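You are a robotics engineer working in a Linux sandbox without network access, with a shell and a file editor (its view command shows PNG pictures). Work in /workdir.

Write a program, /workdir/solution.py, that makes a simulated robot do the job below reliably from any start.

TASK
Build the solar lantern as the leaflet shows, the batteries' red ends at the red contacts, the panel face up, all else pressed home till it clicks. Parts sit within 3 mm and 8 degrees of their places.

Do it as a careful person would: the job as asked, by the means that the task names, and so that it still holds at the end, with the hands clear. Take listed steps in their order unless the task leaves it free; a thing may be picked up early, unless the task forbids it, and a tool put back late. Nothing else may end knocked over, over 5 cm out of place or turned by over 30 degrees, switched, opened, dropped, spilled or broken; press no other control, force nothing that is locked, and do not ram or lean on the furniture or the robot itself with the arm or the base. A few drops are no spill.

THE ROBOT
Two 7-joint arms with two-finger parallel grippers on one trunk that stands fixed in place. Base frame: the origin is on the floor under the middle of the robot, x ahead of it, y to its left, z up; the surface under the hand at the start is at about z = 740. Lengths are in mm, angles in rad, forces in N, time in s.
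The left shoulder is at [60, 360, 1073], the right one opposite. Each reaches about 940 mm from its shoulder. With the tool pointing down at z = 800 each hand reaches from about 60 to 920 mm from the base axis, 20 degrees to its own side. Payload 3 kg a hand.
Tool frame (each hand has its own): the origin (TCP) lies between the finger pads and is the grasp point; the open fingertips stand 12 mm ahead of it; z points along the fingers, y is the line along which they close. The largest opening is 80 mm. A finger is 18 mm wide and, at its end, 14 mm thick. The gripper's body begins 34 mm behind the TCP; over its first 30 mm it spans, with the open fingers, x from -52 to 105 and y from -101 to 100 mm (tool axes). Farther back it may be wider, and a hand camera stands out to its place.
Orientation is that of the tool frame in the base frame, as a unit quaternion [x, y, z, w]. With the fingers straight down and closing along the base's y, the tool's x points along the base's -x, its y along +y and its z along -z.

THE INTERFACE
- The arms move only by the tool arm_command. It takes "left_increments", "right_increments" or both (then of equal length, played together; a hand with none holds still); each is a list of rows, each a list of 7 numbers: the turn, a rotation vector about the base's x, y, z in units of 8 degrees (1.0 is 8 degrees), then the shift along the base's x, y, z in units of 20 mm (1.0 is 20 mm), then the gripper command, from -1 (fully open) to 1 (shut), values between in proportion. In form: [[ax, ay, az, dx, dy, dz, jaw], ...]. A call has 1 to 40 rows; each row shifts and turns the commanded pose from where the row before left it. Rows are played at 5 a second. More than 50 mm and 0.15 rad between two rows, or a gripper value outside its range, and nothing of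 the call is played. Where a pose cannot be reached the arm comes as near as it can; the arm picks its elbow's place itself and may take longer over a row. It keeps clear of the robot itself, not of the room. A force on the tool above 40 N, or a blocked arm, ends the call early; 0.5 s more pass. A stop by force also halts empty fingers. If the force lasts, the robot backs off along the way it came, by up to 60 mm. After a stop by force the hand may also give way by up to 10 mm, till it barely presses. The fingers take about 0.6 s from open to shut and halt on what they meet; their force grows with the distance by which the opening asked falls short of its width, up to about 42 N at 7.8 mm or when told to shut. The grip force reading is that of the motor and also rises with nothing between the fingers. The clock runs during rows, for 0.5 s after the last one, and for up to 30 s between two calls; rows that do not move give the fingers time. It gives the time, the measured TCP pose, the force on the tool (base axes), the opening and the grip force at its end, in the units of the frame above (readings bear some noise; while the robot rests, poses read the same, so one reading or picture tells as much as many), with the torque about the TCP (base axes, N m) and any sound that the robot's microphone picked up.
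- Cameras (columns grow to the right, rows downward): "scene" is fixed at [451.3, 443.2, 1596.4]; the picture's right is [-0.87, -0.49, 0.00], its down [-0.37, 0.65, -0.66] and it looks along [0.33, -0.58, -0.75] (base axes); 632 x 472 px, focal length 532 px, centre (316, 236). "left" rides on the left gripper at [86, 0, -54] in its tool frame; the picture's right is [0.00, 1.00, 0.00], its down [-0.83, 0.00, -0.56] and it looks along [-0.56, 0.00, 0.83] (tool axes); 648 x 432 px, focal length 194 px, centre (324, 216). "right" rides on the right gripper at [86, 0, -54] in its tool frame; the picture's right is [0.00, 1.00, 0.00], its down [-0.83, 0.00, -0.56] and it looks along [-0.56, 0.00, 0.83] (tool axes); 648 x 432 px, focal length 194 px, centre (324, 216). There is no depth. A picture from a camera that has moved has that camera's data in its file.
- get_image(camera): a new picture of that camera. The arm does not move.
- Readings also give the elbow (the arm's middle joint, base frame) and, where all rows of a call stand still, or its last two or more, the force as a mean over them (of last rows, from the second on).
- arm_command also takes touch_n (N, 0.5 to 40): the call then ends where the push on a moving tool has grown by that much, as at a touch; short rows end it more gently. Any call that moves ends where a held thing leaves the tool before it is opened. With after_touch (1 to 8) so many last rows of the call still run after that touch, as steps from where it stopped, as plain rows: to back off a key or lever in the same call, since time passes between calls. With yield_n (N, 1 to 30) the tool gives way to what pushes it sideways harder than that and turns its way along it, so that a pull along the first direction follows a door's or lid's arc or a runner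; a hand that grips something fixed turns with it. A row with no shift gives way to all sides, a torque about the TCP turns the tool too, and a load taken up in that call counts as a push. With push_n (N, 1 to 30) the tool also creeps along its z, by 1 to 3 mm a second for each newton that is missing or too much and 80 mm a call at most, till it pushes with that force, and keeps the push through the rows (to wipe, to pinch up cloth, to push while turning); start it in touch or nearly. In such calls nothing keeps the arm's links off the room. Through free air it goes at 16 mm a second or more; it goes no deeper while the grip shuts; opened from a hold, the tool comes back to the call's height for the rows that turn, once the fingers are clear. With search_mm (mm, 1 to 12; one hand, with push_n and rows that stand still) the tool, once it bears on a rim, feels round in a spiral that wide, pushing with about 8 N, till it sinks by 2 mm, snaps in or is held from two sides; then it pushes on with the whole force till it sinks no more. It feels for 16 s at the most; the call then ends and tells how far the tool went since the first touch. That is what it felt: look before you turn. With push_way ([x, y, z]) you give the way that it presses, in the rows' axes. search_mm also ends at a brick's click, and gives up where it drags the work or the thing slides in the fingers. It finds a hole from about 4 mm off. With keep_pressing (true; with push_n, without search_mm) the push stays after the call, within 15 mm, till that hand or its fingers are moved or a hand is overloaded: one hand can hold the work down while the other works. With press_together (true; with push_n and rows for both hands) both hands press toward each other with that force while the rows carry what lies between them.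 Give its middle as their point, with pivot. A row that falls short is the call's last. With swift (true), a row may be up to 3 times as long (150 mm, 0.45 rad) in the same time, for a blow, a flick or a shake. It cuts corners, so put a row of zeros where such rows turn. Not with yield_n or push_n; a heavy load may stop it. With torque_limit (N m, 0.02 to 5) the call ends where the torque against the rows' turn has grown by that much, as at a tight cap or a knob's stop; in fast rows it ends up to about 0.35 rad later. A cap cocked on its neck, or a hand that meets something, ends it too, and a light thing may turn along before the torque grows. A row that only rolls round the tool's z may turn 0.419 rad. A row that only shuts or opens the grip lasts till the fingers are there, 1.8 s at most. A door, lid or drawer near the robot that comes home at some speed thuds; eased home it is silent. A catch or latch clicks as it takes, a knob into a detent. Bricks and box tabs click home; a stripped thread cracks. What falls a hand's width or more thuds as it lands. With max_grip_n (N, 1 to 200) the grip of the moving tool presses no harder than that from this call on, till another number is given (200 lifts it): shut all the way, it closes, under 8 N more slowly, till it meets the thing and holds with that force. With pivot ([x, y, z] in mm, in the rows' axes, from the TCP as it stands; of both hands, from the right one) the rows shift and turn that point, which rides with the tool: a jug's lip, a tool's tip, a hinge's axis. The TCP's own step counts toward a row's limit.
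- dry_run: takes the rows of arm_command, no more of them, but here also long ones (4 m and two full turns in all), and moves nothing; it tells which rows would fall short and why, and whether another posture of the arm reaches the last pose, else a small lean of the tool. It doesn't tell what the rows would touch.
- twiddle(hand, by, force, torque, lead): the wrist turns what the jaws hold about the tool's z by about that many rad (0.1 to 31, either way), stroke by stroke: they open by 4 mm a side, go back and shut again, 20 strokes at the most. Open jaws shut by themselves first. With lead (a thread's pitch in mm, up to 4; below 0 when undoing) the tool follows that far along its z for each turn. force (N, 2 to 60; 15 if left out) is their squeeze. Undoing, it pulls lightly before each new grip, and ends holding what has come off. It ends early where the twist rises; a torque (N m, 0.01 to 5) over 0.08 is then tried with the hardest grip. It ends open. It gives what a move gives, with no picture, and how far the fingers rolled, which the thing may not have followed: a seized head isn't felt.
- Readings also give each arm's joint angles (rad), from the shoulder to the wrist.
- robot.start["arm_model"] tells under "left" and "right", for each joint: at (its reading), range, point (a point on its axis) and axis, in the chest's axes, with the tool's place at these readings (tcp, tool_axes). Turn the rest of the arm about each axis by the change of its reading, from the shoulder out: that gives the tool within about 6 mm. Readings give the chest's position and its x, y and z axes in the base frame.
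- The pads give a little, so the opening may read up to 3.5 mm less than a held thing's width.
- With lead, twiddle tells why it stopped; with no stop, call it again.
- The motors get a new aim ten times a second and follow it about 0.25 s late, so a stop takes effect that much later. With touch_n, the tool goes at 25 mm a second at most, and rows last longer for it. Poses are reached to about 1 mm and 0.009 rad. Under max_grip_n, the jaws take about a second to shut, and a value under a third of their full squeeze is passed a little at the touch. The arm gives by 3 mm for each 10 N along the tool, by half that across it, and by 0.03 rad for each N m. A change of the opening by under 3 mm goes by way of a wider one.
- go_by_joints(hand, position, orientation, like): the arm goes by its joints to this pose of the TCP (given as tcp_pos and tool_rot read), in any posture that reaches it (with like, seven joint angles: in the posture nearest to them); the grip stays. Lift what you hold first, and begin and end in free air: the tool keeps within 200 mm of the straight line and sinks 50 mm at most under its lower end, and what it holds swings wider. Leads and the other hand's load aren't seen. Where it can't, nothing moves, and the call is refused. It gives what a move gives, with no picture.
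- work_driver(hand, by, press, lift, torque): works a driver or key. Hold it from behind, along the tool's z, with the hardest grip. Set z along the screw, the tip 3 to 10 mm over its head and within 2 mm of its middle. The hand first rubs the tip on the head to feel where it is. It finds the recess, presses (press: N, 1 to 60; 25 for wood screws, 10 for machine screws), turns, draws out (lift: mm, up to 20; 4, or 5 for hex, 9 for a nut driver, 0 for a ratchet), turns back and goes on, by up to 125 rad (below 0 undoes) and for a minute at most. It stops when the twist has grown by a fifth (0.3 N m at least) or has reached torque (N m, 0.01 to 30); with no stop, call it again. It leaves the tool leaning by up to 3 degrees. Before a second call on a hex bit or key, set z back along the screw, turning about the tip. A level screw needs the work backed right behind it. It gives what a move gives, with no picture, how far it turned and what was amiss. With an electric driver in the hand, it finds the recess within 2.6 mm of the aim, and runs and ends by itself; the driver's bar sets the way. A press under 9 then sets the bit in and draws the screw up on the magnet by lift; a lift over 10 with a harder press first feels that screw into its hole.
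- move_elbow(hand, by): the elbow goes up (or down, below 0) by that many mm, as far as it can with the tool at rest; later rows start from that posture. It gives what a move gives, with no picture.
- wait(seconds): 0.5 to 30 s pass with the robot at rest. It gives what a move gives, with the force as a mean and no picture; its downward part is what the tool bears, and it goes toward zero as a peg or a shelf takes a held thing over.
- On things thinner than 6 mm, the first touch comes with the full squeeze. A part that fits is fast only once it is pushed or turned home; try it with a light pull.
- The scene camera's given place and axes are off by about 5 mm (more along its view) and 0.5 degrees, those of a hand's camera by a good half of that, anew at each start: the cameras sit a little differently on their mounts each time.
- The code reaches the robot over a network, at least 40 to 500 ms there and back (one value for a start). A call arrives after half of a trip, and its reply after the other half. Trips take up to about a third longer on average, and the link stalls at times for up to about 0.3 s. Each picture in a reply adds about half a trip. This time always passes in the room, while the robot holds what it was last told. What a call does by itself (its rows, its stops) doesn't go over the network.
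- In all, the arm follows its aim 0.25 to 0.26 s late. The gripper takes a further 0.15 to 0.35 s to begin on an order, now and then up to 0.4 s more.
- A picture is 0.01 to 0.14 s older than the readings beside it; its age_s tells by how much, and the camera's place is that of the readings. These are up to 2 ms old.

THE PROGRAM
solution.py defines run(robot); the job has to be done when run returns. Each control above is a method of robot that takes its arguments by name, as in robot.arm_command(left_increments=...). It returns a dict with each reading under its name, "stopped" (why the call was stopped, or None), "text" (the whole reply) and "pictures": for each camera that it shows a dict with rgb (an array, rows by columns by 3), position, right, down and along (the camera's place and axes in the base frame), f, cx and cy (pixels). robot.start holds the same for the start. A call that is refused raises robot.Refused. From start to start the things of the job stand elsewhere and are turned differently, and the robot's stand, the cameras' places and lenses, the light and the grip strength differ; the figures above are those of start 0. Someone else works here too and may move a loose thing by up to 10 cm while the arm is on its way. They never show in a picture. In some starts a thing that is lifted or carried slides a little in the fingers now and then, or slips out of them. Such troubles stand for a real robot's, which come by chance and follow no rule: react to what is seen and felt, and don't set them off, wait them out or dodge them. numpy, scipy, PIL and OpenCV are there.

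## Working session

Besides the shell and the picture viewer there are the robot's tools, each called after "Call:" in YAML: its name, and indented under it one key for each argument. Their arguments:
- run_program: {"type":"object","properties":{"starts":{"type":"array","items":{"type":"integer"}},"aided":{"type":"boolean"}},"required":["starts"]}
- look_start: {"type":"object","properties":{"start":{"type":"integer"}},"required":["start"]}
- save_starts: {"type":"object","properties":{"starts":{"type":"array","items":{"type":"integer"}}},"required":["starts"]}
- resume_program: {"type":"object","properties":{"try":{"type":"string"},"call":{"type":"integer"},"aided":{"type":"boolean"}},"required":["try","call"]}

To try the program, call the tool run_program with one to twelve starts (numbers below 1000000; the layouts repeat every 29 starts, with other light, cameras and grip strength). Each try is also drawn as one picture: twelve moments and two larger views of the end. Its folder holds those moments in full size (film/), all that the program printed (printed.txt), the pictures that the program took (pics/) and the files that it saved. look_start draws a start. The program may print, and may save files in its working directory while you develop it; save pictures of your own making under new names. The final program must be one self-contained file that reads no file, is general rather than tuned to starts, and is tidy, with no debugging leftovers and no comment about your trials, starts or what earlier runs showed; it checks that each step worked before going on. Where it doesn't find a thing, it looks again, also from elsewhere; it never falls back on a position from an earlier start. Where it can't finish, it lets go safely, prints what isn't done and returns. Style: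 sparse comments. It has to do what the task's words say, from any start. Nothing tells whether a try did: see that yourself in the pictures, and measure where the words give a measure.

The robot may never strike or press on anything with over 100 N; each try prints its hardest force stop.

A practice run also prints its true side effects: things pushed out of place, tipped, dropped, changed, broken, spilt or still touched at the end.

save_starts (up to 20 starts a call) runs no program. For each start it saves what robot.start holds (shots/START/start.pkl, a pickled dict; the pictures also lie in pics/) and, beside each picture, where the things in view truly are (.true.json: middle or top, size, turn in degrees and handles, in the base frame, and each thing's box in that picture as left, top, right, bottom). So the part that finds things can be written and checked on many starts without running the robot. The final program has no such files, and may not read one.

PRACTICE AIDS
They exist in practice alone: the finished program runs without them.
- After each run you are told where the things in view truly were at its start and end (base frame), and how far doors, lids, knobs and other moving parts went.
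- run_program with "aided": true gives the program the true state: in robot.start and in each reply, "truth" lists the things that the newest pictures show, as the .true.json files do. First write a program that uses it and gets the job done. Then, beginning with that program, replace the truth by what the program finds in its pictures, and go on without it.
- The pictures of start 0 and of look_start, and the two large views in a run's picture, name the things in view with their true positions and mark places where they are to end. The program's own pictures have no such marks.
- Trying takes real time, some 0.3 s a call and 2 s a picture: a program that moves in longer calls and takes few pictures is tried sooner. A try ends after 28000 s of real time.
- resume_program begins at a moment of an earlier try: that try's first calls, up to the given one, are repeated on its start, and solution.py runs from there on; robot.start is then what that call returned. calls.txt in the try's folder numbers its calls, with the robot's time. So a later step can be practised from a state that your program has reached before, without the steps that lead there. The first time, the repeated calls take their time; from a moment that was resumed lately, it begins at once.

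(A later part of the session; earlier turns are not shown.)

```bash
cd /workdir; cat dev/debug.py; echo ------; cat dev/x_base.py; echo ------; cat dev/x_pull.py; echo ------; cat dev/lib.py; echo -----; cat dev/sm.py; cat dev/pl.sh; echo; cat dev/x_a.py; ls dev runs
```

```text
# ======== practice-only wrapper
import pickle, time, traceback
np.set_printoptions(suppress=True, precision=1, linewidth=220)
_NAMES = {'lantern foot': FOOT, 'lantern solar panel': PANEL, 'red-ended battery': BATTERY, 'lamp unit': LAMP, 'opal shade': SHADE, 'corner post': POST, 'lantern roof': ROOF, 'panel frame': FRAME, 'post holder': HOLDER, 'parts rest': REST}
_MID = {FOOT: 16.5, PANEL: 1.5, BATTERY: 7, LAMP: 34, SHADE: 36, POST: 59, ROOF: 13.5, FRAME: 8.5, HOLDER: 12.5, REST: 7.5}
_shots, _dbg = [], {'tag': '', 'truth': None, 'job': None, 't0': time.time()}
def _yaw(T): return np.degrees(np.arctan2(T[1, 0], T[0, 0]))
def _log(*a): print(f"[{_dbg['job'].state['time']:.0f}|{time.time() - _dbg['t0']:.0f}]", *a, flush=True)
def _err(th):
    c = apply(th.T, (0, 0, _MID.get(th.kind, 0))); s = f"{th.kind.name} at {c} yaw {_yaw(th.T):.1f} tilt {np.degrees(np.arccos(min(1, th.T[2, 2]))):.1f}"
    tt = [t for t in _dbg['truth'] or [] if _NAMES.get(t['name']) is th.kind]
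    if tt:
        t = min(tt, key=lambda t: np.linalg.norm(c - t['centre'])); per = th.kind.period or 1e-6
        s += f" ERR {c - t['centre']} yaw {(_yaw(th.T) - t['yaw'] + per / 2) % per - per / 2:.1f} truetilt {t['tilt']}"
    return s
def _wrap(cls, name, after=None, tag=True):
    f = getattr(cls, name) if cls else globals()[name]
    def g(*a, **k):
        old = _dbg['tag']
        if tag: _dbg['tag'] = name
        try: r = f(*a, **k)
        except Trouble as e:
            if not getattr(e, 'said', 0): _log('TROUBLE in', name, e); e.said = 1
            raise
        finally: _dbg['tag'] = old
        if after: after(r, *a, **k)
        return r
    setattr(cls, name, g) if cls else globals().__setitem__(name, g)
class _Spy:
    def __init__(s, r): s._r = r; s.n = 0
    def __getattr__(s, k):
        v = getattr(s._r, k)
        if k in ('start', 'Refused'): return v
        def g(**kw):
            rep = v(**kw); s.n += 1
            if k == 'get_image':
                _dbg['truth'] = rep.get('truth'); _dbg['shot'] = dict(rep['pictures'][kw['camera']])
            if k == 'dry_run' and 'fall short' in rep['text']: _log('dry', rep['text'][:200])
            if k == 'arm_command':
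                h = [x for x in HANDS if x + '_increments' in kw][0]; o = {a: b for a, b in kw.items() if 'incr' not in a and a != 'push_way'}
                if o or rep.get('heard') or rep['stopped']:
                    _log(f"   #{s.n} {h[0]} {o} at {rep[h + '_tcp_pos']} F {rep[h + '_wrist_force']} w {rep[h + '_grip_width']} {rep.get('heard') or ''} {(rep['stopped'] or '').replace('the force on the tool changed by as much as was asked', 'touch')[:70 if 'as much as' not in (rep['stopped'] or '') else 38]}")
            return rep
        return g
def _looked(pic, job, arm):
    s = _dbg['shot']; s.update(tag=f"{len(_shots)}_{_dbg['tag']}", cam=arm.hand, truth=_dbg['truth'], fix=arm.camera.fix.copy(), offset=arm.camera.offset.copy(), tint=arm.camera.tint,
        state={k: v for k, v in job.state.items() if k not in ('pictures', 'text', 'truth', 'arm_model')}, call=job.robot.n,
        things=[(t.kind.name, t.T.copy(), job.things.index(t.carrier) if t.carrier else None, any(a.held is t for a in job.arms)) for t in job.things])
    s['rgb'] = cv2.imencode('.png', s['rgb'])[1]; _shots.append(s)
_wrap(Job, 'look', _looked, tag=False)
def _surveyed(r, job):
    for a in job.arms: _log('fix', a.hand, a.camera.fix[:3, 3], turn_between(np.eye(4), a.camera.fix) * 10, a.camera.offset)
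    for t in job.things:
        if not t.carrier: _log('  ', _err(t))
_wrap(Job, 'survey', _surveyed)
_wrap(Job, 'choose', lambda r, job, *a: _log(f"PLAN {r.part.kind.name} {r.arm.hand} last={r.seat is not None} cost {r.cost:.1f} lean {tilt(r.part.T @ r.grasp):.0f} to {r.goal[:3, 3]} call {job.robot.n}"))
_wrap(Job, 'locate', lambda r, job, th, *a: th.carrier or _log(f"  pic {len(_shots) - 1} sure {_dbg.get('sure', 0):.2f}", _err(th)), tag=False)
_wrap(None, 'settle', lambda r, *a, **k: _dbg.__setitem__('sure', r), tag=False)
_wrap(None, 'hunt', lambda r, th, *a, **k: _dbg['tag'] != 'survey' and _log(f'  hunt {r:.2f}', _err(th)), tag=False)
_wrap(None, 'in_fingers', lambda r, *a, **k: _dbg.__setitem__('held', r), tag=False)
_wrap(Job, 'measure', lambda r, job, plan, *a, **k: (arm := plan.arm, _log(f"  pic {len(_shots) - 1} foot {_dbg.get('sure', 0):.2f}", _err(job.foot)[5:]), _log(f"     held {_dbg['held']:.2f} w {arm.width} slid {(inv(arm.grasp) @ _dbg['grasp'])[:3, 3]} {turn_between(np.eye(4), inv(arm.grasp) @ _dbg['grasp'])}", _err(arm.held))), tag=False)
_wrap(Job, 'take', lambda r, job, plan: _dbg.__setitem__('grasp', plan.arm.grasp), tag=False)
_wrap(Job, 'watch', lambda r, job, plan: _log('  watch', [(h.T[:3, 3], round(heading(h.T)), round(tilt(h.T))) for h in r[1:]], 'worker', round(heading(plan.arm.T))), tag=False)
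_wrap(None, 'sureness', lambda r, *a, **k: _dbg.__setitem__('ness', r), tag=False)
_wrap(Job, 'confirm', lambda r, job, plan, arms: _log(f"  CONFIRM {r} clicked {plan.arm.clicked} sure {_dbg['ness']:.2f} misfit {plan.part.misfit(job.target(plan)):.1f}", _err(plan.part)), tag=False)
for _n in _EXTRA: _wrap(Job, _n)
_run, _init = run, Job.__init__
def _init2(job, robot): _dbg['job'] = job; _init(job, robot)
Job.__init__ = _init2
def run(robot):
    try: _run(_Spy(robot))
    except Exception: traceback.print_exc(file=__import__('sys').stdout)
    finally:
        pickle.dump(_shots, open('shots.pkl', 'wb')); _log('END pictures', len(_shots), 'calls', _dbg['job'].robot.n); print(' ' * 3000 + '.')
------


class X:
    def __init__(s, robot, hand, other):
        s.r, s.h, s.o = robot, hand, other
        s.st = dict(robot.start); s.arm = Arm(robot, hand, s.st); s.arm.opening = 0; s.heard = ''
    def say(s, tag):
        s.heard = s.st.pop('heard', '') or ''
        print(tag, 'p', s.st[s.h + '_tcp_pos'], 'F', s.st[s.h + '_wrist_force'], 'M', s.st.get(s.h + '_mean force'), 'T', s.st[s.h + '_wrist_torque'], 'w', s.arm.width, s.heard, flush=True)
        s.st.pop(s.h + '_mean force', None)
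    def push(s, F, n=8, **o): s.arm.play([s.arm.aim] * n, push_n=F, push_way=[0, 0, -1], **o); s.say(f'push {F} {o}')
    def zs(s): return [(t['name'][-5:], t['centre'][2]) for t in s.r.get_image(camera=s.o)['truth'] if t['name'][-4:] in ('foot', 'unit', 'hade', 'roof', 'post', 'rame', 'anel', 'tery')]
    def pull(s, up=4):
        s.push(1); s.arm.move(raised(s.arm.aim, up), step=1); s.say('lifted')
        print('PULL', s.zs())
        s.arm.feel(up + 4, 1.5, 0.5); s.say('back')
------


_ins = Job.insert
def _ins2(job, plan, arms):
    _ins(job, plan, arms)
    arm = plan.arm
    if plan.part.kind in (SHADE, ROOF, LAMP, FRAME):
        T = arm.aim
        arm.move(raised(T, 6), step=1.5); job.look(arms[-1])
        _log('PULL', plan.part.kind.name, job.robot.wait(seconds=1)[arm.hand + '_wrist_force'], [(t['name'][-5:], t['centre'][2]) for t in _dbg['truth'] if abs(t['centre'][0] - job.foot.T[0, 3]) + abs(t['centre'][1] - job.foot.T[1, 3]) < 100])
        arm.feel(8, 3, 1); arm.push(10, 5); arm.push(1, 5)
Job.insert = _ins2
------
import sys,time; sys.path.insert(0,'/workdir/dev')
import glob
for f in sorted(glob.glob('/workdir/src/[a-y]_*.py')): exec(compile(open(f).read(),f,'exec'))
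from view import sheet,crop
from tr import *
np.set_printoptions(suppress=True,precision=2,linewidth=200)
NAMES={'lantern foot':FOOT,'lantern solar panel':PANEL,'red-ended battery':BATTERY,'lamp unit':LAMP,'opal shade':SHADE,'corner post':POST,'lantern roof':ROOF,'panel frame':FRAME,'post holder':HOLDER,'parts rest':REST,'leaflet':LEAFLET}
def tool_of(s,h):
    T=pose(s[h+'_tcp_pos']); T[:3,:3]=Rotation.from_quat(s[h+'_tool_rot']).as_matrix(); return T
def picture(cam,shot,s,h):
    p=Picture(cam,shot,np.array(s[h+'_tcp_pos']),join(gripper(s[k+'_grip_width']).moved(tool_of(s,k)) for k in HANDS)[np.arange(18)!=(7 if h=='left' else 16)]); p.rgb=shot['rgb']; return p
def yaw_of(T): return np.degrees(np.arctan2(T[1,0],T[0,0]))
def draw(pic,things,others=NOTHING,c=None,half=None,size=500,k=2,tag=''):
    if c is None: o=np.zeros(2); im=cv2.resize(pic.rgb,None,fx=k,fy=k,interpolation=cv2.INTER_CUBIC); sh=.5
    else:
        u=pic.project(np.array(c)[None])[0]; r=half*pic.f/apply(inv(pic.T),c)[2]; k=size/2/r; o=u-r; sh=0
        im=cv2.warpAffine(pic.rgb,np.array([[k,0,-o[0]*k],[0,k,-o[1]*k]]),(size,size),flags=cv2.INTER_CUBIC)
    for t in things:
        P,uv,n,_=clear_edges(t.solids(),pic,others+join(x.solids() for x in things if x is not t))
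        for q in (uv+sh-o)*k-sh: cv2.circle(im,(int(q[0]*16),int(q[1]*16)),16,(255,0,255),-1,cv2.LINE_AA,4)
    cv2.putText(im,tag,(5,20),0,0.6,(255,0,255),2)
    return im
KINDS={k.name:k for k in NAMES.values()}
def shots(run):
    S=pickle.load(open(f'/workdir/runs/{run}/shots.pkl','rb')); return S
def rebuild(s):
    s=dict(s); s['rgb']=cv2.imdecode(s['rgb'],cv2.IMREAD_UNCHANGED)
    cam=Camera(); cam.tint=s['tint']; p=picture(cam,s,s['state'],s['cam']); cam.fix=s['fix'].copy(); cam.offset=s['offset'].copy(); cam.count=50
    p.robot=gripper(s['state'][s['cam']+'_grip_width']).moved(tool_of(s['state'],s['cam']))[:-2]+join(gripper(s['state'][k+'_grip_width']).moved(tool_of(s['state'],k)) for k in HANDS if k!=s['cam'])
    p.tag=s['tag']; p.truth=s['truth']; p.tool=tool_of(s['state'],s['cam']); p.state=s['state']
    p.things=[Thing(KINDS[n],T.copy()) for n,T,c,h in s['things']]; p.held=None
    for t,(n,T,c,h) in zip(p.things,s['things']):
        if c is not None: t.ride(p.things[c])
        if h: p.held=t
    return p
def oth(p,*ths):
    out=[t for th in ths for t in th.family()]
    return join(t.kind.solids.moved(t.T) for t in p.things if t not in out)
def near(p,kind,to=None):
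    to=p.tool[:3,3] if to is None else to
    return min((t for t in p.things if t.kind is kind),key=lambda t:np.linalg.norm(t.middle()[:2]-to[:2]))
def dims(make,par,groups,free_pose=(1,1,0,0,0,1),radii=(4,3,2,1.5,1.5,1.5),quiet=False):
    """groups: list of [T, [(pic,others),...], free_pose?]; fits par and each T."""
    keys=list(par); par=dict(par)
    for radius in radii:
        S0=make(par); dS=[make({**par,k:par[k]+.01}) for k in keys]; rows=[]; offs=[]; n=len(keys)+6*len(groups)
        for gi,g in enumerate(groups):
            T=g[0]
            for pic,others in g[1]:
                W=S0.moved(T); P,uv,N,_=clear_edges(W,pic,others)
                if not len(P): continue
                q=np.einsum('mji,mnj->mni',W.T[:,:3,:3],P[None]-W.T[:,None,:3,3])/W.half[:,None]
                aq=np.abs(q); srt=np.sort(aq,2)
                rad=np.hypot(q[...,0],q[...,1])
                e=np.where(W.rod[:,None],np.abs(rad-1)+np.maximum(aq[...,2]-1,0)*5,np.abs(srt[...,2]-1)+np.abs(srt[...,1]-1))
                own=e.argmin(0); qq=q[own,np.arange(len(P))]
                off,st=find_edges(pic,uv,N,radius)
                c=apply(inv(pic.T),P); gg=np.c_[N,-(N*c[:,:2]).sum(1)/c[:,2]]*pic.f/c[:,2:]; way=gg@pic.T[:3,:3].T
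                J=np.zeros((len(P),n))
                for k,S in enumerate(dS):
                    M=S.moved(T); P2=np.einsum('nij,nj->ni',M.T[own,:3,:3],qq*M.half[own])+M.T[own,:3,3]
                    J[:,k]=((P2-P)/.01*way).sum(1)
                J[:,len(keys)+6*gi:len(keys)+6*gi+6]=np.c_[way,np.radians(np.cross(P-T[:3,3],way))]*np.array(g[2] if len(g)>2 else free_pose)
                rows.append(J[st>6]); offs.append(off[st>6])
        J=np.vstack(rows); off=np.concatenate(offs); x=np.zeros(n)
        for sc in (radius,radius/2,radius/3,radius/4,radius/4):
            Wt=J.T/(1+((off-J@x)/sc)**2); H=Wt@J+np.eye(n)*.5; x=np.linalg.solve(H,Wt@off)
        for k,key in enumerate(keys): par[key]+=x[k]
        for gi,g in enumerate(groups):
            d=x[len(keys)+6*gi:][:6]; g[0]=shifted(turned(g[0],d[3:],g[0][:3,3]),d[:3])
    sd=np.sqrt(np.diag(np.linalg.inv(H)))*.4
    print('med',np.median(abs(off-J@x)).round(2),len(off),' '.join(f'{k}={par[k]:.2f}±{s:.2f}' for k,s in zip(keys,sd)))
    if not quiet:
        for g in groups: print('   ',g[0][:3,3],round(yaw_of(g[0]),1))
    return par
-----
import sys,re,glob
import numpy as np
def nums(s): return [float(x) for x in re.findall(r'-?\d+\.?\d*',s)]
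for d in sorted(glob.glob(f'/workdir/runs/{sys.argv[1]}*')):
    out=[]; cur=''
    for l in open(d+'/printed.txt'):
        l=re.sub(r' +',' ',l.rstrip())
        if 'PLAN' in l:
            m=re.search(r'\[(\d+)\|.*PLAN (\w+ ?\w*?) (left|right) last=(\w+) cost (\S+) lean (\d+).*call (\d+)',l)
            out.append(f"\n  #{m[7]} {m[2][:5]} {m[3][0]}{'' if m[4]=='True' else ' RELAY'} {m[6]}°" if len(sys.argv)>2 else f" |{m[2][:2]}{m[3][0]}{'' if m[4]=='True' else 'R'}")
        elif ' held ' in l:
            sl=nums(re.search(r'slid (.*?)\] [a-z]',l)[1]); e=re.search(r'ERR \[(.*?)\]',l)
            if max(abs(sl[0]),abs(sl[2]))>3.5 or abs(sl[4])>4: 
                t=f" slid({sl[0]:.0f},{sl[2]:.0f},{sl[4]:.0f}°)"
                if t not in out[-2:]: out.append(t)
            if e and np.abs(nums(e[1])).max()>1.7: out.append(' E('+','.join(f'{x:.0f}' for x in nums(e[1]))+')')
        elif 'watch []' in l: out.append(' NOWATCH')
        elif "'touch_n': 3}" in l: out.append(' t'+('*' if 'snap' in l else ''))
        elif 'push_n' in l and ('snap' in l or 'pop' in l): out.append(''.join({'snap':'*','pop':'p'}[w] for w in re.findall('snap|pop',l)))
        elif 'thud' in l or 'left the' in l or 'slip' in l and '#' in l: out.append(' {'+l[l.index('#'):][:4]+l[l.index(' w ')+2:][:60]+'}')
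        elif 'CONFIRM' in l:
            m=re.search(r'CONFIRM (\w+) clicked (\w+) sure (\S+) misfit (\S+)',l)
            if m[1]=='False' or float(m[4])>2.2: out.append(f" C({m[1][0]},{m[3]},{m[4]})")
        elif 'TROUBLE' in l: out.append(' !'+l[l.index('TROUBLE')+11:][:45]+'!')
        elif 'hunt' in l:
            m=re.search(r'hunt (\S+) (\w+)',l); out.append(f' h({m[2][:3]} {m[1]})')
        elif 'Error' in l or l.startswith('Not done') or 'Refused' in l: out.append(' '+l[:150])
        elif 'END' in l: out.append(' END '+l.split(']')[0][1:])
    print(d.split('/')[-1],''.join(out)[:1300])
#!/bin/bash
# pl.sh run : the log without tracebacks
grep -v -E '^  (File|  )|^ *\.?$|^Traceback' /workdir/runs/$1/printed.txt | sed -e 's/ truetilt 0$//' -e 's/ tilt 0.0 / /' -e "s/, 'yield_n': 2//" -e 's/stopped in row [0-9]* ([a-z]* hand): //' -e 's/  */ /g' | cut -c1-${2:-170}


def run(robot):
    x = X(robot, 'right', 'left'); arm = x.arm
    arm.feel(22, 3, 1.4); x.say('first')
    for F in (2, 2, 2.5, 2.5, 3, 3, 3.5, 3.5, 4, 4, 4.5, 5, 5.5, 6, 7, 8):
        arm.feel(6, F, 0.5); x.say(f'touch {F}')
        if x.heard: break
    for F in (2, 3, 4, 5, 6, 8):
        if 'pop' in x.heard: break
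        arm.feel(6, F, 0.5); x.say(f'after {F}')
    print(' ' * 100)
dev:
base0.py
base1.py
debug.py
ex1.py
ex2.py
ex3.py
ex4.py
lib.py
meas.py
pl.sh
sm.py
tr.py
view.py
x_a.py
x_align.py
x_base.py
x_pop.py
x_pull.py

runs:
003_start0
004_start18
005_start18
006_start18
007_start18
008_start3
009_start18
010_start1
010_start2
010_start5
011_start1
011_start17
011_start18
011_start2
012_start1
012_start18
012_start2
013_start1
013_start10
013_start2
013_start4
013_start6
013_start7
013_start8
013_start9
014_start1
014_start2
014_start4
014_start6
014_start7
014_start9
015_start9
016_start9
017_start9
018_start9
019_start9
020_start9
021_start9
022_start9
023_start9
024_start9
025_start9
026_start9
```

View /workdir/start0/pics/000_scene.png

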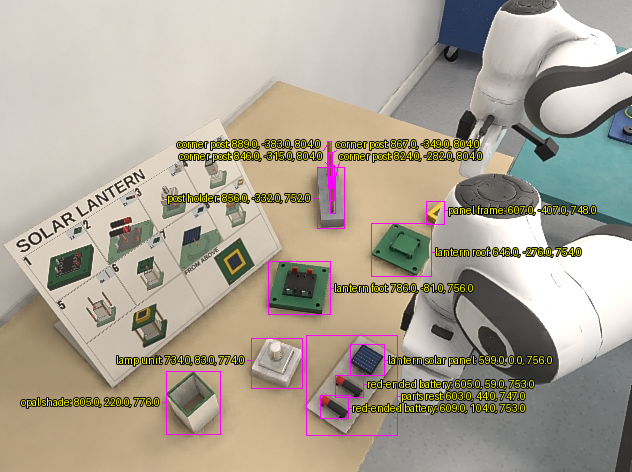

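```bash
cd /workdir; sed -i "s/elif ' held ' in l:/elif ' held ' in l and 'slid' in l:/" dev/sm.py; python3 dev/sm.py 014 v | cut -c1-200 | head -100; cat runs/026_start9/printed.txt | cut -c1-160 | head -30
```

```text
014_start1 
  #24 batte l RELAY 0°
  #46 batte r 5° t*
  #74 batte r 5° t*
  #102 lamp  l 30° t* t
  #136 shade l RELAY 5°
  #157 shade r 0° t*p t
  #192 post r 5° t* C(F,0.74,3.2)
  #220 post r 5° t*
  #248 post r 15° t*
  #276 post r 10° t*
  #304 roof r 0° t*p* t
  #338 solar r 5° t t t t !insert the solar panel does not go in! t t t E(-1,0,2) t !insert the solar panel does not go in! t t t t !insert the solar panel does not go in! t t t t !insert the solar pa
  #553 solar r 3°
  #556 solar r 3° !take the grip on the solar panel is 50.5 mm w! !fill the solar panel is not in place! END 913|1069
014_start2 
  #23 batte r 5° t*
  #52 batte l 5° t*
  #80 lamp  l 10° t* t
  #115 shade l 10° t*p t
  #150 post r 0° t*
  #178 post r 0° t*
  #207 post r 0° t*
  #237 post r 5° t*
  #268 roof r 0° t*p* t
  #302 solar r 0° t C(F,0.64,3.1) !deliver the solar panel is not in its seat!
  #331 solar r 2° h(foo 0.38) h(foo 0.43) h(foo 0.52) h(foo 0.40) h(foo 0.36) h(foo 0.40) h(foo 0.54) !measure cannot see the solar panel in the fin! h(foo 0.46) h(foo 0.49) h(foo 0.57) h(foo 0.38) h(
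014_start4 
  #25 batte r 0° t*
  #53 batte r 0° t*
  #82 lamp  l 40° h(pos 0.00) t* t
  #117 shade l 40° t*p t
  #155 post r 5° t*
  #183 post r 5° t*
  #213 post r 10° t*
  #241 post r 5° t*
  #272 roof r 0° t*p* tp*
  #310 solar r 0° t t t t
  #355 panel r 0° t*p* t END 743|866
014_start6 
  #23 batte r 5° t*
  #52 batte r 0° t*
  #80 lamp  r 10° slid(4,20,-0°) t* t
  #115 shade l 20° t*p t
  #149 post r 10° t*
  #177 post r 0° t*
  #206 post r 15° {#216 0.3 thud stopped in row 16 (right hand): the held thing lef} !carry the post slipped out! h(pos 0.00) h(pos 0.74)
  #224 post r 15° slid(4,18,0°) t* !choose no way to bring the post to its place! !choose no way to bring the post to its place! !choose no way to bring the post to its place! !choose no way to bring 
014_start7 
  #23 batte r 15° t*
  #51 batte l RELAY 0°
  #72 batte r 0° t*
  #101 lamp  l 25° h(pos 0.49) t* t
  #135 shade l 25° t*p t
  #169 post r 5° t*
  #198 post r 0° t t*
  #236 post r 10° t*
  #264 post r 0° t*
  #292 roof r 0° t*p* t
  #327 solar r 10° t t t t !insert the solar panel does not go in! t t t t !insert the solar panel does not go in! t t t t !insert the solar panel does not go in! t t t t !insert the solar panel does 
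014_start9 
  #23 batte r 10° t*
  #51 batte l 0° t*
  #79 lamp  r 20° t* t
  #114 shade l 5° t*p t
  #148 post r 0° t*
  #177 post r 0° t*
  #205 post r 5° t*
  #233 post r 5° t*
  #261 roof r 0° t*p* t
  #296 solar r 0° E(3,-1,-0) t slid(2,9,-28°) E(2,-1,-8) t
  #328 panel r 0° t* t END 661|805
first p [705.6, -75.8, 876.0] F [-0.1, 1.5, 1.0] M None T [-0.02, -0.03, 0.01] w 43.4 
touch 2 p [705.6, -75.8, 876.0] F [-0.3, 0.0, -0.6] M None T [-0.04, -0.02, -0.01] w 43.4 
touch 2 p [705.6, -75.8, 876.0] F [-0.6, 0.2, 0.5] M None T [-0.05, 0.0, 0.01] w 43.4 
touch 2.5 p [705.9, -75.7, 876.0] F [-0.4, 0.8, 0.2] M None T [0.0, -0.01, -0.01] w 43.4 
touch 2.5 p [705.9, -75.6, 876.0] F [0.9, -0.1, 0.8] M None T [-0.02, 0.0, -0.01] w 43.4 
touch 3 p [706.0, -75.8, 875.1] F [-0.3, 0.7, -1.7] M None T [-0.02, 0.0, 0.0] w 43.4 snap
after 2 p [706.0, -75.6, 875.0] F [0.1, -1.0, 0.2] M None T [-0.05, 0.02, 0.02] w 43.4 
after 3 p [705.9, -75.7, 875.0] F [-0.3, 0.6, -0.2] M None T [-0.02, -0.04, -0.01] w 43.4 
after 4 p [705.9, -75.8, 875.0] F [-0.1, 0.1, 0.2] M None T [0.0, -0.04, 0.04] w 43.4 
after 5 p [706.0, -75.7, 874.9] F [-0.5, 0.7, 0.4] M None T [-0.1, -0.03, 0.02] w 43.4 
after 6 p [706.0, -75.6, 874.9] F [1.0, 1.2, 1.2] M None T [-0.06, -0.03, 0.03] w 43.4 
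after 8 p [706.0, -75.6, 874.9] F [-0.2, -0.3, 1.3] M None T [-0.09, 0.01, 0.01] w 43.4 
                                                                                                    
```

```bash
cd /workdir; dev/pl.sh 014_start9 150 | head -220
```

```text
[46|92] fix left [-0.2 -1.1 -2.2] [-1.7 2.5 2. ] [ 0.4 -0. 0.8]
[46|92] fix right [1.5 2. 4.3] [-1.9 0.4 0.8] [ 0.8 -1.6 -0.6]
[46|92] leaflet at [936.9 127.9 740. ] yaw -77.1 tilt 0.0
[46|92] foot at [705.2 -74. 756.5] yaw -106.1 ERR [0.2 0. 0.5] yaw -0.1
[46|92] parts rest at [636. 148.9 747.5] yaw -75.7 ERR [0. 0.9 0.5] yaw 0.3
[46|92] shade at [755.7 194.1 776. ] yaw 74.8 ERR [1.7 1.1 0. ] yaw -0.2
[46|92] lamp unit at [844.1 -30.9 774. ] yaw 70.6 ERR [ 0.1 -0.9 -0. ] yaw -0.4
[46|92] roof at [ 673.1 -258.6 753.5] yaw 81.4 ERR [ 0.1 0.4 -0.5] yaw -0.6
[46|92] panel frame at [ 714.8 -397.4 748.5] yaw 1.3 ERR [-0.2 -0.4 0.5] yaw 0.3
[46|92] post holder at [ 822.2 -356.4 752.5] yaw 108.9 ERR [ 0.2 -0.4 0.5] yaw -0.1
[46|98] PLAN battery right last=True cost 5.9 lean 10 to [719.6 -78.1 760. ] call 23
[64|103] pic 10 sure 0.92 parts rest at [636. 148.1 747.5] yaw -75.7 ERR [0. 0.1 0.5] yaw 0.3
[67|106] pic 11 sure 0.85 parts rest at [635.4 147.9 747.5] yaw -76.0 ERR [-0.6 -0.1 0.5] yaw -0.0
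[68|108] #29 r {'touch_n': 4} at [630.6, 162.2, 764.8] F [0.5, -0.4, 0.7] w 30.5 
[81|122] pic 12 sure 0.88 foot at [704.8 -74.3 756.5] yaw -106.1 ERR [-0.2 -0.3 0.5] yaw -0.1
[87|127] watch [(array([565.7, -41.7, 865. ]), -15, 40)] worker 74
[87|130] pic 14 foot 0.83 at [704.8 -74.3 756.5] yaw -106.1 ERR [-0.2 -0.3 0.5] yaw -0.1
[87|130] held 0.87 w 13.1 slid [ 0.9 -0. -0.5] [ 0.2 0.7 -0. ] battery at [719.7 -79.7 818.1] yaw -106.0 tilt 0.4 ERR [-0.3 -0.7 0.1] yaw -0.0 truetil
[89|135] pic 16 foot 0.83 at [704.9 -74.2 756.5] yaw -106.1 ERR [-0.1 -0.2 0.5] yaw -0.1
[89|135] held 0.98 w 13.1 slid [0.8 0. 0.2] [ 0.2 0.7 -0. ] battery at [720. -78.9 789. ] yaw -105.9 tilt 0.1 ERR [ 0. -0.9 0. ] yaw 0.1 truetilt 2
[92|141] #43 r {'touch_n': 3} at [720.0, -76.8, 780.5] F [0.9, 0.5, 0.0] w 13.1 touch;
[96|143] #44 r {'push_n': 12} at [720.2, -76.5, 774.5] F [0.5, -0.7, 10.9] w 13.1 snap 
[98|147] #45 r {'push_n': 1} at [719.7, -76.7, 774.6] F [-0.3, -1.6, 2.1] w 13.1 
[104|152] CONFIRM True clicked True sure 0.87 misfit 0.4 battery at [718.8 -78.7 767.2] yaw -105.8 tilt 0.3 ERR [-0.2 0.3 0.2] yaw 0.2 truetilt 2
[110|157] PLAN battery left last=True cost 3.5 lean 0 to [689.8 -70.2 760. ] call 51
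[114|161] pic 19 sure 0.98 parts rest at [636.3 147.9 747.5] yaw -75.8 ERR [ 0.3 -0.1 0.5] yaw 0.2
[117|164] pic 20 sure 0.93 parts rest at [637.1 147.5 747.5] yaw -75.7 ERR [ 1.1 -0.5 0.5] yaw 0.3
[118|166] #57 l {'touch_n': 4} at [622.9, 205.5, 764.0] F [0.2, 0.0, -0.2] w 29.8 
[131|177] pic 21 sure 0.84 foot at [704. -74.9 756.5] yaw -106.1 ERR [0. 0.1 0.5] yaw -0.1
[137|182] watch [(array([528.2, -73.6, 865.3]), 0, 40)] worker -106
[137|185] pic 23 foot 0.79 at [704.3 -74.8 756.5] yaw -106.1 ERR [0.3 0.2 0.5] yaw -0.1
[137|185] held 0.90 w 13.0 slid [ 0. 0.1 -0.4] [0. 0.3 0. ] battery at [689.3 -70.3 816.3] yaw -106.0 tilt 0.5 ERR [-0.7 -0.3 0.3] yaw -0.0 truetilt 2
[139|190] pic 25 foot 0.74 at [704.8 -75.3 756.5] yaw -106.1 ERR [ 0.8 -0.3 0.5] yaw -0.1
[139|190] held 0.90 w 13.0 slid [ 0.5 0.6 -0.6] [-0. 0.2 0.1] battery at [689.6 -69.9 789.1] yaw -106.1 ERR [ 0.6 -0.9 0.1] yaw -0.1 truetilt 3
[142|197] #71 l {'touch_n': 3} at [689.4, -71.9, 779.5] F [-0.1, 0.5, 0.3] w 13.0 touch; 
[146|200] #72 l {'push_n': 12} at [689.5, -72.2, 773.8] F [-2.0, 0.9, 12.2] w 13.0 snap 
[148|202] #73 l {'push_n': 1} at [689.3, -72.1, 774.0] F [-0.3, -0.2, 0.3] w 13.0 
[154|208] CONFIRM True clicked True sure 0.82 misfit 0.8 battery at [691.6 -71.1 767.5] yaw -106.1 tilt 0.6 ERR [ 0.6 -0.1 0.5] yaw -0.1 truetilt 15
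[162|214] PLAN lamp unit right last=True cost 8.4 lean 20 to [705.7 -75.2 756. ] call 79
[165|217] pic 28 sure 0.97 lamp unit at [843.3 -29.7 774. ] yaw 70.6 ERR [-0.7 0.3 -0. ] yaw -0.4
[169|220] pic 29 sure 0.97 lamp unit at [843.6 -29.7 774. ] yaw 70.8 ERR [-0.4 0.3 -0. ] yaw -0.2
[170|223] #86 r {'touch_n': 4} at [843.2, -28.3, 799.2] F [0.4, 0.3, -0.3] w 38.6 
[179|231] pic 30 sure 0.88 foot at [705.3 -75.2 756.5] yaw -106.0 ERR [-0.7 -0.2 0.5] yaw -0.0
[184|236] watch [(array([604.5, 97.9, 863.3]), -60, 20)] worker 28
[184|240] pic 32 foot 0.84 at [705.4 -75.2 756.5] yaw -106.1 ERR [-0.6 -0.2 0.5] yaw -0.1
[184|240] held 0.86 w 16.8 slid [ 0.7 -0.1 0. ] [ 0. -0.4 -0.1] lamp unit at [704.8 -74.6 839.1] yaw 73.4 tilt 0.7 ERR [-0.2 -0.6 0.1] yaw -0.6
[187|245] pic 34 foot 0.79 at [705.4 -75.1 756.5] yaw -106.1 ERR [-0.6 -0.1 0.5] yaw -0.1
[187|245] held 0.87 w 16.8 slid [ 0.8 -0.2 -0.1] [-0.3 -0.5 -0.3] lamp unit at [706. -75.4 817. ] yaw 73.8 tilt 0.2 ERR [-0. -0.4 0. ] yaw -0.2
[190|252] #100 r {'touch_n': 3} at [706.1, -74.7, 813.3] F [-0.5, -0.1, 1.3] w 16.8 touch;
[194|255] #101 r {'push_n': 15} at [705.6, -75.2, 811.9] F [0.1, -0.3, 14.8] w 16.8 snap 
[197|258] #102 r {'push_n': 1} at [705.5, -75.2, 811.9] F [0.4, -0.4, 0.6] w 16.8 
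[201|264] PULL lamp unit [0.2, 0.2, -5.5] [(' foot', 761.0), ('ttery', 772.0), ('ttery', 772.0), (' unit', 795.0)]
[201|268] #106 r {'touch_n': 3} at [705.5, -75.2, 812.0] F [-0.8, -0.2, -0.3] w 16.8 touch; 
[206|272] #107 r {'push_n': 10} at [705.5, -75.2, 812.0] F [0.9, -0.5, 9.3] w 16.8 
[207|275] #108 r {'push_n': 1} at [705.5, -75.2, 812.1] F [0.1, -0.1, 0.5] w 16.8 
[212|281] CONFIRM True clicked True sure 0.87 misfit 0.3 lamp unit at [705.6 -75.7 790. ] yaw 73.7 tilt 0.2 ERR [-0.4 -0.7 0. ] yaw -0.3
[218|285] PLAN shade left last=True cost 2.5 lean 5 to [705.5 -75.6 782. ] call 114
[222|289] pic 38 sure 0.96 shade at [754.6 193.1 776. ] yaw 75.0 ERR [0.6 0.1 0. ] yaw -0.0
[224|292] pic 39 sure 0.91 shade at [755.3 192.8 776. ] yaw 75.0 ERR [ 1.3 -0.2 0. ] yaw 0.0
[226|295] #120 l {'touch_n': 4} at [754.6, 192.5, 800.2] F [1.2, -0.1, 0.2] w 70.1 
[237|305] pic 40 sure 0.88 foot at [705.8 -75.4 756.5] yaw -106.2 ERR [-0.2 -0.4 0.5] yaw -0.2
[243|313] watch [(array([ 664.3, -230.6, 901.4]), 75, 40)] worker -16
[243|317] pic 42 foot 0.88 at [705.8 -75.5 756.5] yaw -106.2 ERR [-0.2 -0.5 0.5] yaw -0.2
[243|317] held 0.85 w 53.6 slid [ 0.5 -0.5 -1.2] [-0.1 0.3 0.5] shade at [704.3 -75.7 882.6] yaw 73.8 tilt 0.4 ERR [ 0.3 -0.7 0.6] yaw -0.2
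[246|323] pic 44 foot 0.87 at [705.8 -75.5 756.5] yaw -106.2 ERR [-0.2 -0.5 0.5] yaw -0.2
[246|323] held 0.87 w 53.6 slid [ 1. -0.2 -1.3] [0.1 0.4 0.1] shade at [705.5 -76.1 833.8] yaw 74.0 tilt 0.1 ERR [-0.5 -0.1 0.8] yaw -0.0
[249|329] #134 l {'touch_n': 3} at [706.7, -75.9, 845.3] F [-0.8, 0.4, 0.6] w 53.6 touch; t
[251|333] #135 l {'push_n': 15} at [707.0, -75.9, 839.3] F [0.5, 0.5, 12.1] w 53.6 snap, pop 
[254|337] #136 l {'push_n': 1} at [706.2, -75.5, 839.3] F [1.9, -3.2, 2.2] w 53.6 
[258|344] PULL shade [0.7, -1.1, -1.2] [(' foot', 756.0), ('ttery', 767.0), ('ttery', 767.0), (' unit', 795.0), ('shade', 823.0)]
[258|347] #140 l {'touch_n': 3} at [706.4, -75.4, 840.7] F [-0.3, -0.1, 1.3] w 53.6 touch; t
[262|350] #141 l {'push_n': 10} at [706.5, -75.3, 839.3] F [-1.4, 0.9, 10.0] w 53.6 
[264|354] #142 l {'push_n': 1} at [706.4, -75.1, 839.3] F [-0.5, 0.4, 0.5] w 53.6 
[269|359] CONFIRM True clicked True sure 0.88 misfit 1.5 shade at [705.4 -75. 819.2] yaw 74.1 tilt 0.4 ERR [ 0.4 -0. 1.2] yaw 0.1
[276|365] PLAN post right last=True cost 2.2 lean 0 to [ 734.3 -127.2 744. ] call 148
[284|372] pic 48 sure 0.84 post holder at [ 822.2 -355.9 752.5] yaw 108.9 ERR [0.2 0.1 0.5] yaw -0.1
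[285|374] pic 49 sure 0.86 post holder at [ 822.5 -355.8 752.5] yaw 109.0 ERR [0.5 0.2 0.5] yaw 0.0
[287|377] #154 r {'touch_n': 4} at [803.5, -299.3, 851.1] F [0.2, -0.1, -0.3] w 21.9 
[297|386] pic 50 sure 0.84 foot at [705.4 -74.6 756.5] yaw -105.9 ERR [-0.6 0.4 0.5] yaw 0.1
[305|395] watch [(array([777.2, 26.6, 899.2]), -105, 40)] worker -31
[305|399] pic 52 foot 0.84 at [705.4 -74.7 756.5] yaw -106.0 ERR [-0.6 0.3 0.5] yaw 0.0
[305|399] held 0.94 w 7.4 slid [ 0.7 -0.2 -1.1] [-0.1 -0.8 -0. ] post at [ 734.8 -128.4 936.4] yaw 118.6 tilt 0.1 ERR [-0.2 0.6 0.4] yaw -0.0
[309|406] pic 54 foot 0.86 at [705.7 -74.8 756.5] yaw -106.0 ERR [-0.3 0.2 0.5] yaw -0.0
[309|406] held 0.97 w 7.4 slid [-0. 0.1 -0.2] [-0.1 -0.5 -0. ] post at [ 733.2 -126.1 824.3] yaw 118.6 tilt 0.7 ERR [ 0.2 -0.1 0.3] yaw -0.0 truetilt 
[312|410] #169 r {'touch_n': 3} at [734.2, -126.2, 859.8] F [0.7, -0.1, 0.6] w 7.4 touch; 
[314|413] #170 r {'push_n': 10} at [734.9, -127.3, 847.8] F [-0.4, -3.6, 9.9] w 7.4 snap 
[316|416] #171 r {'push_n': 1} at [734.4, -127.6, 847.8] F [0.1, -1.8, 2.5] w 7.4 
[322|421] CONFIRM True clicked True sure 0.83 misfit 1.0 post at [ 734. -127.4 803.3] yaw 118.7 tilt 0.4 ERR [0. 0.6 0.3] yaw -0.0
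[331|427] PLAN post right last=True cost 2.2 lean 0 to [ 653.2 -103.4 744. ] call 177
[334|430] pic 57 sure 0.85 post holder at [ 822.3 -356. 752.5] yaw 108.9 ERR [0.3 0. 0.5] yaw -0.1
[335|432] pic 58 sure 0.81 post holder at [ 822.3 -355.8 752.5] yaw 108.9 ERR [0.3 0.2 0.5] yaw -0.1
[337|434] #183 r {'touch_n': 4} at [816.1, -336.7, 852.4] F [0.0, 1.2, -0.2] w 22.1 
[347|444] pic 59 sure 0.80 foot at [706.1 -74.8 756.5] yaw -106.7 ERR [1.1 1.2 0.5] yaw -0.7
[354|451] watch [(array([652.8, 55.4, 899.7]), -90, 40)] worker -1
[354|455] pic 61 foot 0.82 at [705.5 -75. 756.5] yaw -106.5 ERR [0.5 1. 0.5] yaw -0.5
[354|455] held 0.95 w 7.1 slid [ 0.1 0.2 -0.1] [ 0. -0. -0.] post at [ 653.5 -104.6 943.7] yaw 133.7 tilt 0.4 ERR [-0.5 0.4 -0.3] yaw -0.0
[358|461] pic 63 foot 0.81 at [705.5 -75.4 756.5] yaw -106.5 ERR [0.5 0.6 0.5] yaw -0.5
[358|461] held 0.93 w 7.1 slid [-0.3 -0.1 0.1] [ 0.1 0.3 -0. ] post at [ 653.6 -103. 823.1] yaw 133.7 tilt 0.4 ERR [ 0.6 -0. -0.9] yaw -0.0
[361|469] #197 r {'touch_n': 3} at [653.6, -103.9, 848.5] F [-0.1, -0.9, -1.2] w 7.1 snap touch;
[365|473] #198 r {'push_n': 10} at [653.5, -103.7, 848.4] F [0.0, -0.9, 11.5] w 7.1 
[367|476] #199 r {'push_n': 1} at [653.5, -104.1, 848.4] F [1.1, 2.2, -0.4] w 7.1 
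[373|481] CONFIRM True clicked True sure 0.87 misfit 1.0 post at [ 653.3 -104. 802.5] yaw 133.4 tilt 0.2 ERR [ 0.3 -0. -0.5] yaw 0.0
[380|487] PLAN post right last=True cost 2.7 lean 5 to [757.6 -46.8 744. ] call 205
[384|491] pic 66 sure 0.78 post holder at [ 822.3 -355.8 752.5] yaw 108.8 ERR [0.3 0.2 0.5] yaw -0.2
[385|493] pic 67 sure 0.81 post holder at [ 822.5 -355.8 752.5] yaw 108.8 ERR [0.5 0.2 0.5] yaw -0.2
[387|495] #211 r {'touch_n': 4} at [829.1, -374.3, 851.5] F [0.3, 0.1, 0.1] w 22.5 
[397|505] pic 68 sure 0.82 foot at [705. -75. 756.5] yaw -106.5 ERR [-0. -0. 0.5] yaw -0.5
[403|511] watch [(array([676.3, 91.6, 900.3]), -60, 40)] worker 28
[403|514] pic 70 foot 0.86 at [704.8 -74.9 756.5] yaw -106.5 ERR [-0.2 0.1 0.5] yaw -0.5
[403|514] held 0.93 w 7.4 slid [ 0.1 0.4 -0.7] [-0.1 -0.5 0.3] post at [757.3 -46.2 944.2] yaw 148.1 tilt 0.3 ERR [ 0.3 -0.2 0.2] yaw 0.0
[408|521] pic 72 foot 0.88 at [704.9 -75.3 756.5] yaw -106.5 ERR [-0.1 -0.3 0.5] yaw -0.5
[408|521] held 0.91 w 7.4 slid [-0.6 -0.3 0.6] [0. 0.1 0.3] post at [758. -46.9 822.6] yaw 148.2 tilt 0.3 ERR [-0. 0.1 -1.4] yaw 0.0
[410|526] #225 r {'touch_n': 3} at [757.9, -46.8, 847.1] F [0.8, -0.3, -0.1] w 7.4 snap touch;
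[414|529] #226 r {'push_n': 10} at [758.0, -46.6, 847.1] F [-0.4, 0.0, 9.4] w 7.4 
[416|531] #227 r {'push_n': 1} at [758.0, -46.7, 847.1] F [1.1, -1.1, -0.3] w 7.4 
[422|536] CONFIRM True clicked True sure 0.94 misfit 0.6 post at [757.2 -46.7 803.5] yaw 148.4 tilt 0.3 ERR [0.2 0.3 0.5] yaw -0.0
[428|540] PLAN post right last=True cost 3.2 lean 5 to [676.4 -22.8 744. ] call 233
[432|544] pic 75 sure 0.80 post holder at [ 822.6 -355.6 752.5] yaw 108.8 ERR [0.6 0.4 0.5] yaw -0.2
[434|546] pic 76 sure 0.83 post holder at [ 822.5 -355.8 752.5] yaw 108.9 ERR [0.5 0.2 0.5] yaw -0.1
[435|548] #239 r {'touch_n': 4} at [841.3, -411.8, 852.1] F [0.8, 0.5, 0.2] w 22.4 
[447|558] pic 77 sure 0.82 foot at [705.4 -75.3 756.5] yaw -106.5 ERR [ 0.4 -0.3 0.5] yaw -0.5
[454|567] watch [(array([717.5, 132.3, 900.4]), -105, 40)] worker -16
[454|570] pic 79 foot 0.84 at [705.3 -75.3 756.5] yaw -106.6 ERR [ 0.3 -0.3 0.5] yaw -0.6
[454|570] held 0.93 w 7.5 slid [ 0.6 0.1 -0.3] [-0.1 0.1 0. ] post at [675.8 -22.7 945.8] yaw 103.5 tilt 0.3 ERR [-0.2 0.3 0.8] yaw -0.0
[459|577] pic 81 foot 0.85 at [705.4 -75.9 756.5] yaw -106.4 ERR [ 0.4 -0.9 0.5] yaw -0.4
[459|577] held 0.94 w 7.5 slid [ 0.4 0. -0.1] [ 0.1 -0.3 0. ] post at [676.5 -23.4 824.1] yaw 103.5 tilt 0.6 ERR [-0.5 -0.4 0.1] yaw -0.0
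[462|582] #253 r {'touch_n': 3} at [676.7, -24.1, 858.4] F [0.1, 0.9, 0.1] w 7.5 touch; 
[464|585] #254 r {'push_n': 10} at [676.7, -23.1, 848.1] F [-2.0, -0.5, 9.2] w 7.5 snap 
[467|588] #255 r {'push_n': 1} at [676.5, -23.4, 848.1] F [0.2, 0.5, 0.8] w 7.5 
[472|593] CONFIRM True clicked True sure 0.86 misfit 1.4 post at [676.3 -23. 803.6] yaw 103.6 tilt 0.6 ERR [-0.7 -0. 0.6] yaw -0.0
[480|598] PLAN roof right last=True cost 2.5 lean 0 to [705.4 -75.4 847.5] call 261
[483|601] pic 84 sure 0.99 roof at [ 673.4 -258.5 753.5] yaw 81.4 ERR [ 0.4 0.5 -0.5] yaw -0.6
[486|603] pic 85 sure 1.00 roof at [ 673.6 -258.6 753.5] yaw 81.5 ERR [ 0.6 0.4 -0.5] yaw -0.5
[487|606] #267 r {'touch_n': 4} at [672.9, -259.3, 771.1] F [0.3, -0.5, -0.9] w 59.8 
[499|615] pic 86 sure 0.88 foot at [705. -75.3 756.5] yaw -106.5 ERR [ 0. -0.3 0.5] yaw -0.5
[506|624] watch [(array([756.7, 119.2, 945.5]), -105, 19)] worker -16
[506|628] pic 88 foot 0.80 at [705. -75.4 756.5] yaw -106.4 ERR [-0. -0.4 0.5] yaw -0.4
[506|628] held 0.80 w 43.4 slid [ 0.4 -0. -0.2] [ 0.3 -0.1 -0.1] roof at [704.9 -75.3 911.7] yaw 73.9 tilt 0.2 ERR [-0.1 -0.3 0.7] yaw -0.1
[510|634] pic 90 foot 0.78 at [705. -75.4 756.5] yaw -106.4 ERR [-0. -0.4 0.5] yaw -0.4
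[510|634] held 0.81 w 43.4 slid [ 0.6 0.1 -0.5] [ 0.4 -0.1 -0.1] roof at [704.8 -75.8 878.6] yaw 73.9 tilt 0.2 ERR [-0.2 0.2 0.6] yaw -0.1
[513|639] #282 r {'touch_n': 3} at [705.7, -75.9, 876.2] F [0.0, 0.6, -0.2] w 43.4 touch;
[516|643] #283 r {'push_n': 20} at [706.0, -75.8, 874.8] F [-0.8, 0.1, 18.1] w 43.4 snap, pop, snap 
[518|647] #284 r {'push_n': 1} at [705.5, -76.0, 874.7] F [0.6, 0.9, 0.5] w 43.4 
[522|654] PULL roof [0.8, -0.1, -0.7] [(' foot', 756.0), ('ttery', 767.0), ('ttery', 767.0), (' unit', 790.0), ('shade', 824.0), (' post', 803.0), (' 
[522|656] #288 r {'touch_n': 3} at [705.3, -76.0, 876.1] F [0.2, 0.7, -0.1] w 43.4 touch; 
[527|658] #289 r {'push_n': 10} at [705.5, -75.9, 874.9] F [-1.2, -0.6, 9.2] w 43.4 
[528|660] #290 r {'push_n': 1} at [705.4, -76.0, 875.0] F [0.7, 0.9, -0.6] w 43.4 
[534|665] CONFIRM True clicked True sure 0.86 misfit 0.7 roof at [704.7 -75.8 861.1] yaw 73.4 tilt 0.1 ERR [-0.3 0.2 0.1] yaw 0.4
[541|668] PLAN solar panel right last=True cost 2.1 lean 0 to [705.1 -75.7 870.3] call 296
[544|671] pic 94 sure 0.99 parts rest at [636.7 148.8 747.5] yaw -76.2 ERR [0.7 0.8 0.5] yaw -0.2
[546|673] pic 95 sure 0.90 parts rest at [636.5 149. 747.5] yaw -75.4 ERR [0.5 1. 0.5] yaw 0.6
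[548|676] #302 r {'touch_n': 4} at [647.4, 104.6, 769.3] F [-0.1, -0.8, -0.1] w 60.5 
[558|685] pic 96 sure 0.89 foot at [705.2 -75.6 756.5] yaw -106.6 ERR [ 0.2 -0.6 0.5] yaw -0.6
[566|693] watch [(array([745.4, 78.5, 944.8]), -105, 39)] worker -17
[566|696] pic 98 foot 0.83 at [705. -75.5 756.5] yaw -106.5 ERR [-0. -0.5 0.5] yaw -0.5
[566|696] held 0.66 w 43.0 slid [-1.7 -0. -0.1] [-0.7 0.5 0.1] solar panel at [706.6 -77.3 921.6] yaw -106.9 tilt 0.7 ERR [ 2.6 -1.3 -0.4] yaw 0.1 tru
[569|701] pic 100 foot 0.86 at [705.1 -75.6 756.5] yaw -106.4 ERR [ 0.1 -0.6 0.5] yaw -0.4
[569|701] held 0.54 w 43.0 slid [ 0.5 0.3 -1.6] [-0.5 -0.1 0.1] solar panel at [703.2 -75.1 887.8] yaw -106.9 tilt 0.8 ERR [ 0.2 -0.1 0.8] yaw 0.1 tru
[572|706] #316 r {'touch_n': 3} at [705.3, -76.2, 882.7] F [0.4, -0.8, 0.2] w 43.0 touch; 
[576|711] pic 102 foot 0.86 at [705. -75.7 756.5] yaw -106.5 ERR [ 0. -0.7 0.5] yaw -0.5
[576|711] held 0.56 w 43.0 slid [ 2. -0.5 8.8] [ -0.2 -27.5 -0.3] solar panel at [707.5 -76.1 876.1] yaw -106.0 tilt 27.1 ERR [ 2.5 -1.1 -7.9] yaw -0.
[580|716] #322 r {'touch_n': 3} at [712.3, -77.2, 889.4] F [-0.1, -0.4, 0.2] w 43.0 touch; 
[586|722] CONFIRM True clicked False sure 0.62 misfit 1.9 solar panel at [704.1 -75.5 872.1] yaw -107.8 tilt 1.6 ERR [-0.9 -0.5 0.1] yaw -0.8
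[594|726] PLAN panel frame right last=True cost 1.8 lean 0 to [704.9 -75.5 860.5] call 328
[597|729] pic 105 sure 0.93 panel frame at [ 715.6 -397. 748.5] yaw 1.0 ERR [ 0.6 -0. 0.5] yaw 0.0
[600|732] pic 106 sure 0.95 panel frame at [ 715.6 -397.2 748.5] yaw 1.2 ERR [ 0.6 -0.2 0.5] yaw 0.2
[602|735] #334 r {'touch_n': 4} at [714.9, -397.1, 758.6] F [0.2, 0.0, -0.1] w 72.2 
[612|744] pic 107 sure 0.89 foot at [705.2 -75.6 756.5] yaw -106.4 ERR [ 0.2 -0.6 0.5] yaw -0.4
[620|754] watch [(array([744.4, 78.5, 944.9]), -104, 39)] worker -16
[620|757] pic 109 foot 0.83 at [705.1 -75.6 756.5] yaw -106.5 ERR [ 0.1 -0.6 0.5] yaw -0.5
[620|757] held 0.92 w 57.6 slid [ 0.2 -0.1 -0.2] [-0. -0.7 -0.2] panel frame at [703.2 -76.7 919.6] yaw -15.9 tilt 0.6 ERR [0.2 0.3 0.6] yaw 0.1
[624|763] pic 111 foot 0.81 at [705.2 -75.4 756.5] yaw -106.4 ERR [ 0.2 -0.4 0.5] yaw -0.4
[624|763] held 0.86 w 57.6 slid [ 0.3 0.2 -0.4] [-0.1 -0.4 -0.1] panel frame at [703.9 -75.1 893.2] yaw -16.5 tilt 0.3 ERR [-0.1 -0.1 0.2] yaw -0.5 tr
[627|770] #348 r {'touch_n': 3} at [705.5, -75.5, 876.1] F [0.6, -0.5, 0.9] w 57.6 snap touch;
[631|774] #349 r {'push_n': 15} at [705.0, -75.2, 875.8] F [1.1, -0.4, 14.6] w 57.6 
[633|778] #350 r {'push_n': 1} at [704.7, -75.3, 876.0] F [-1.0, -0.1, 2.3] w 57.6 
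[637|785] PULL panel frame [1.1, 0.9, -1.7] [(' foot', 756.0), ('panel', 876.0), ('ttery', 767.0), ('ttery', 767.0), (' unit', 790.0), ('shade', 822.0
[637|787] #354 r {'touch_n': 3} at [704.8, -75.7, 875.9] F [0.2, 0.8, -1.5] w 57.6 touch; 
[642|790] #355 r {'push_n': 10} at [704.9, -75.3, 875.7] F [-1.1, -1.5, 10.5] w 57.6 
[643|794] #356 r {'push_n': 1} at [704.4, -75.4, 875.8] F [1.6, 0.3, 3.4] w 57.6 
[649|799] CONFIRM True clicked True sure 0.90 misfit 1.1 panel frame at [704.6 -75.6 869.6] yaw -16.6 tilt 0.7 ERR [-0.4 0.4 0.6] yaw -0.6
[661|805] END pictures 115 calls 362
```

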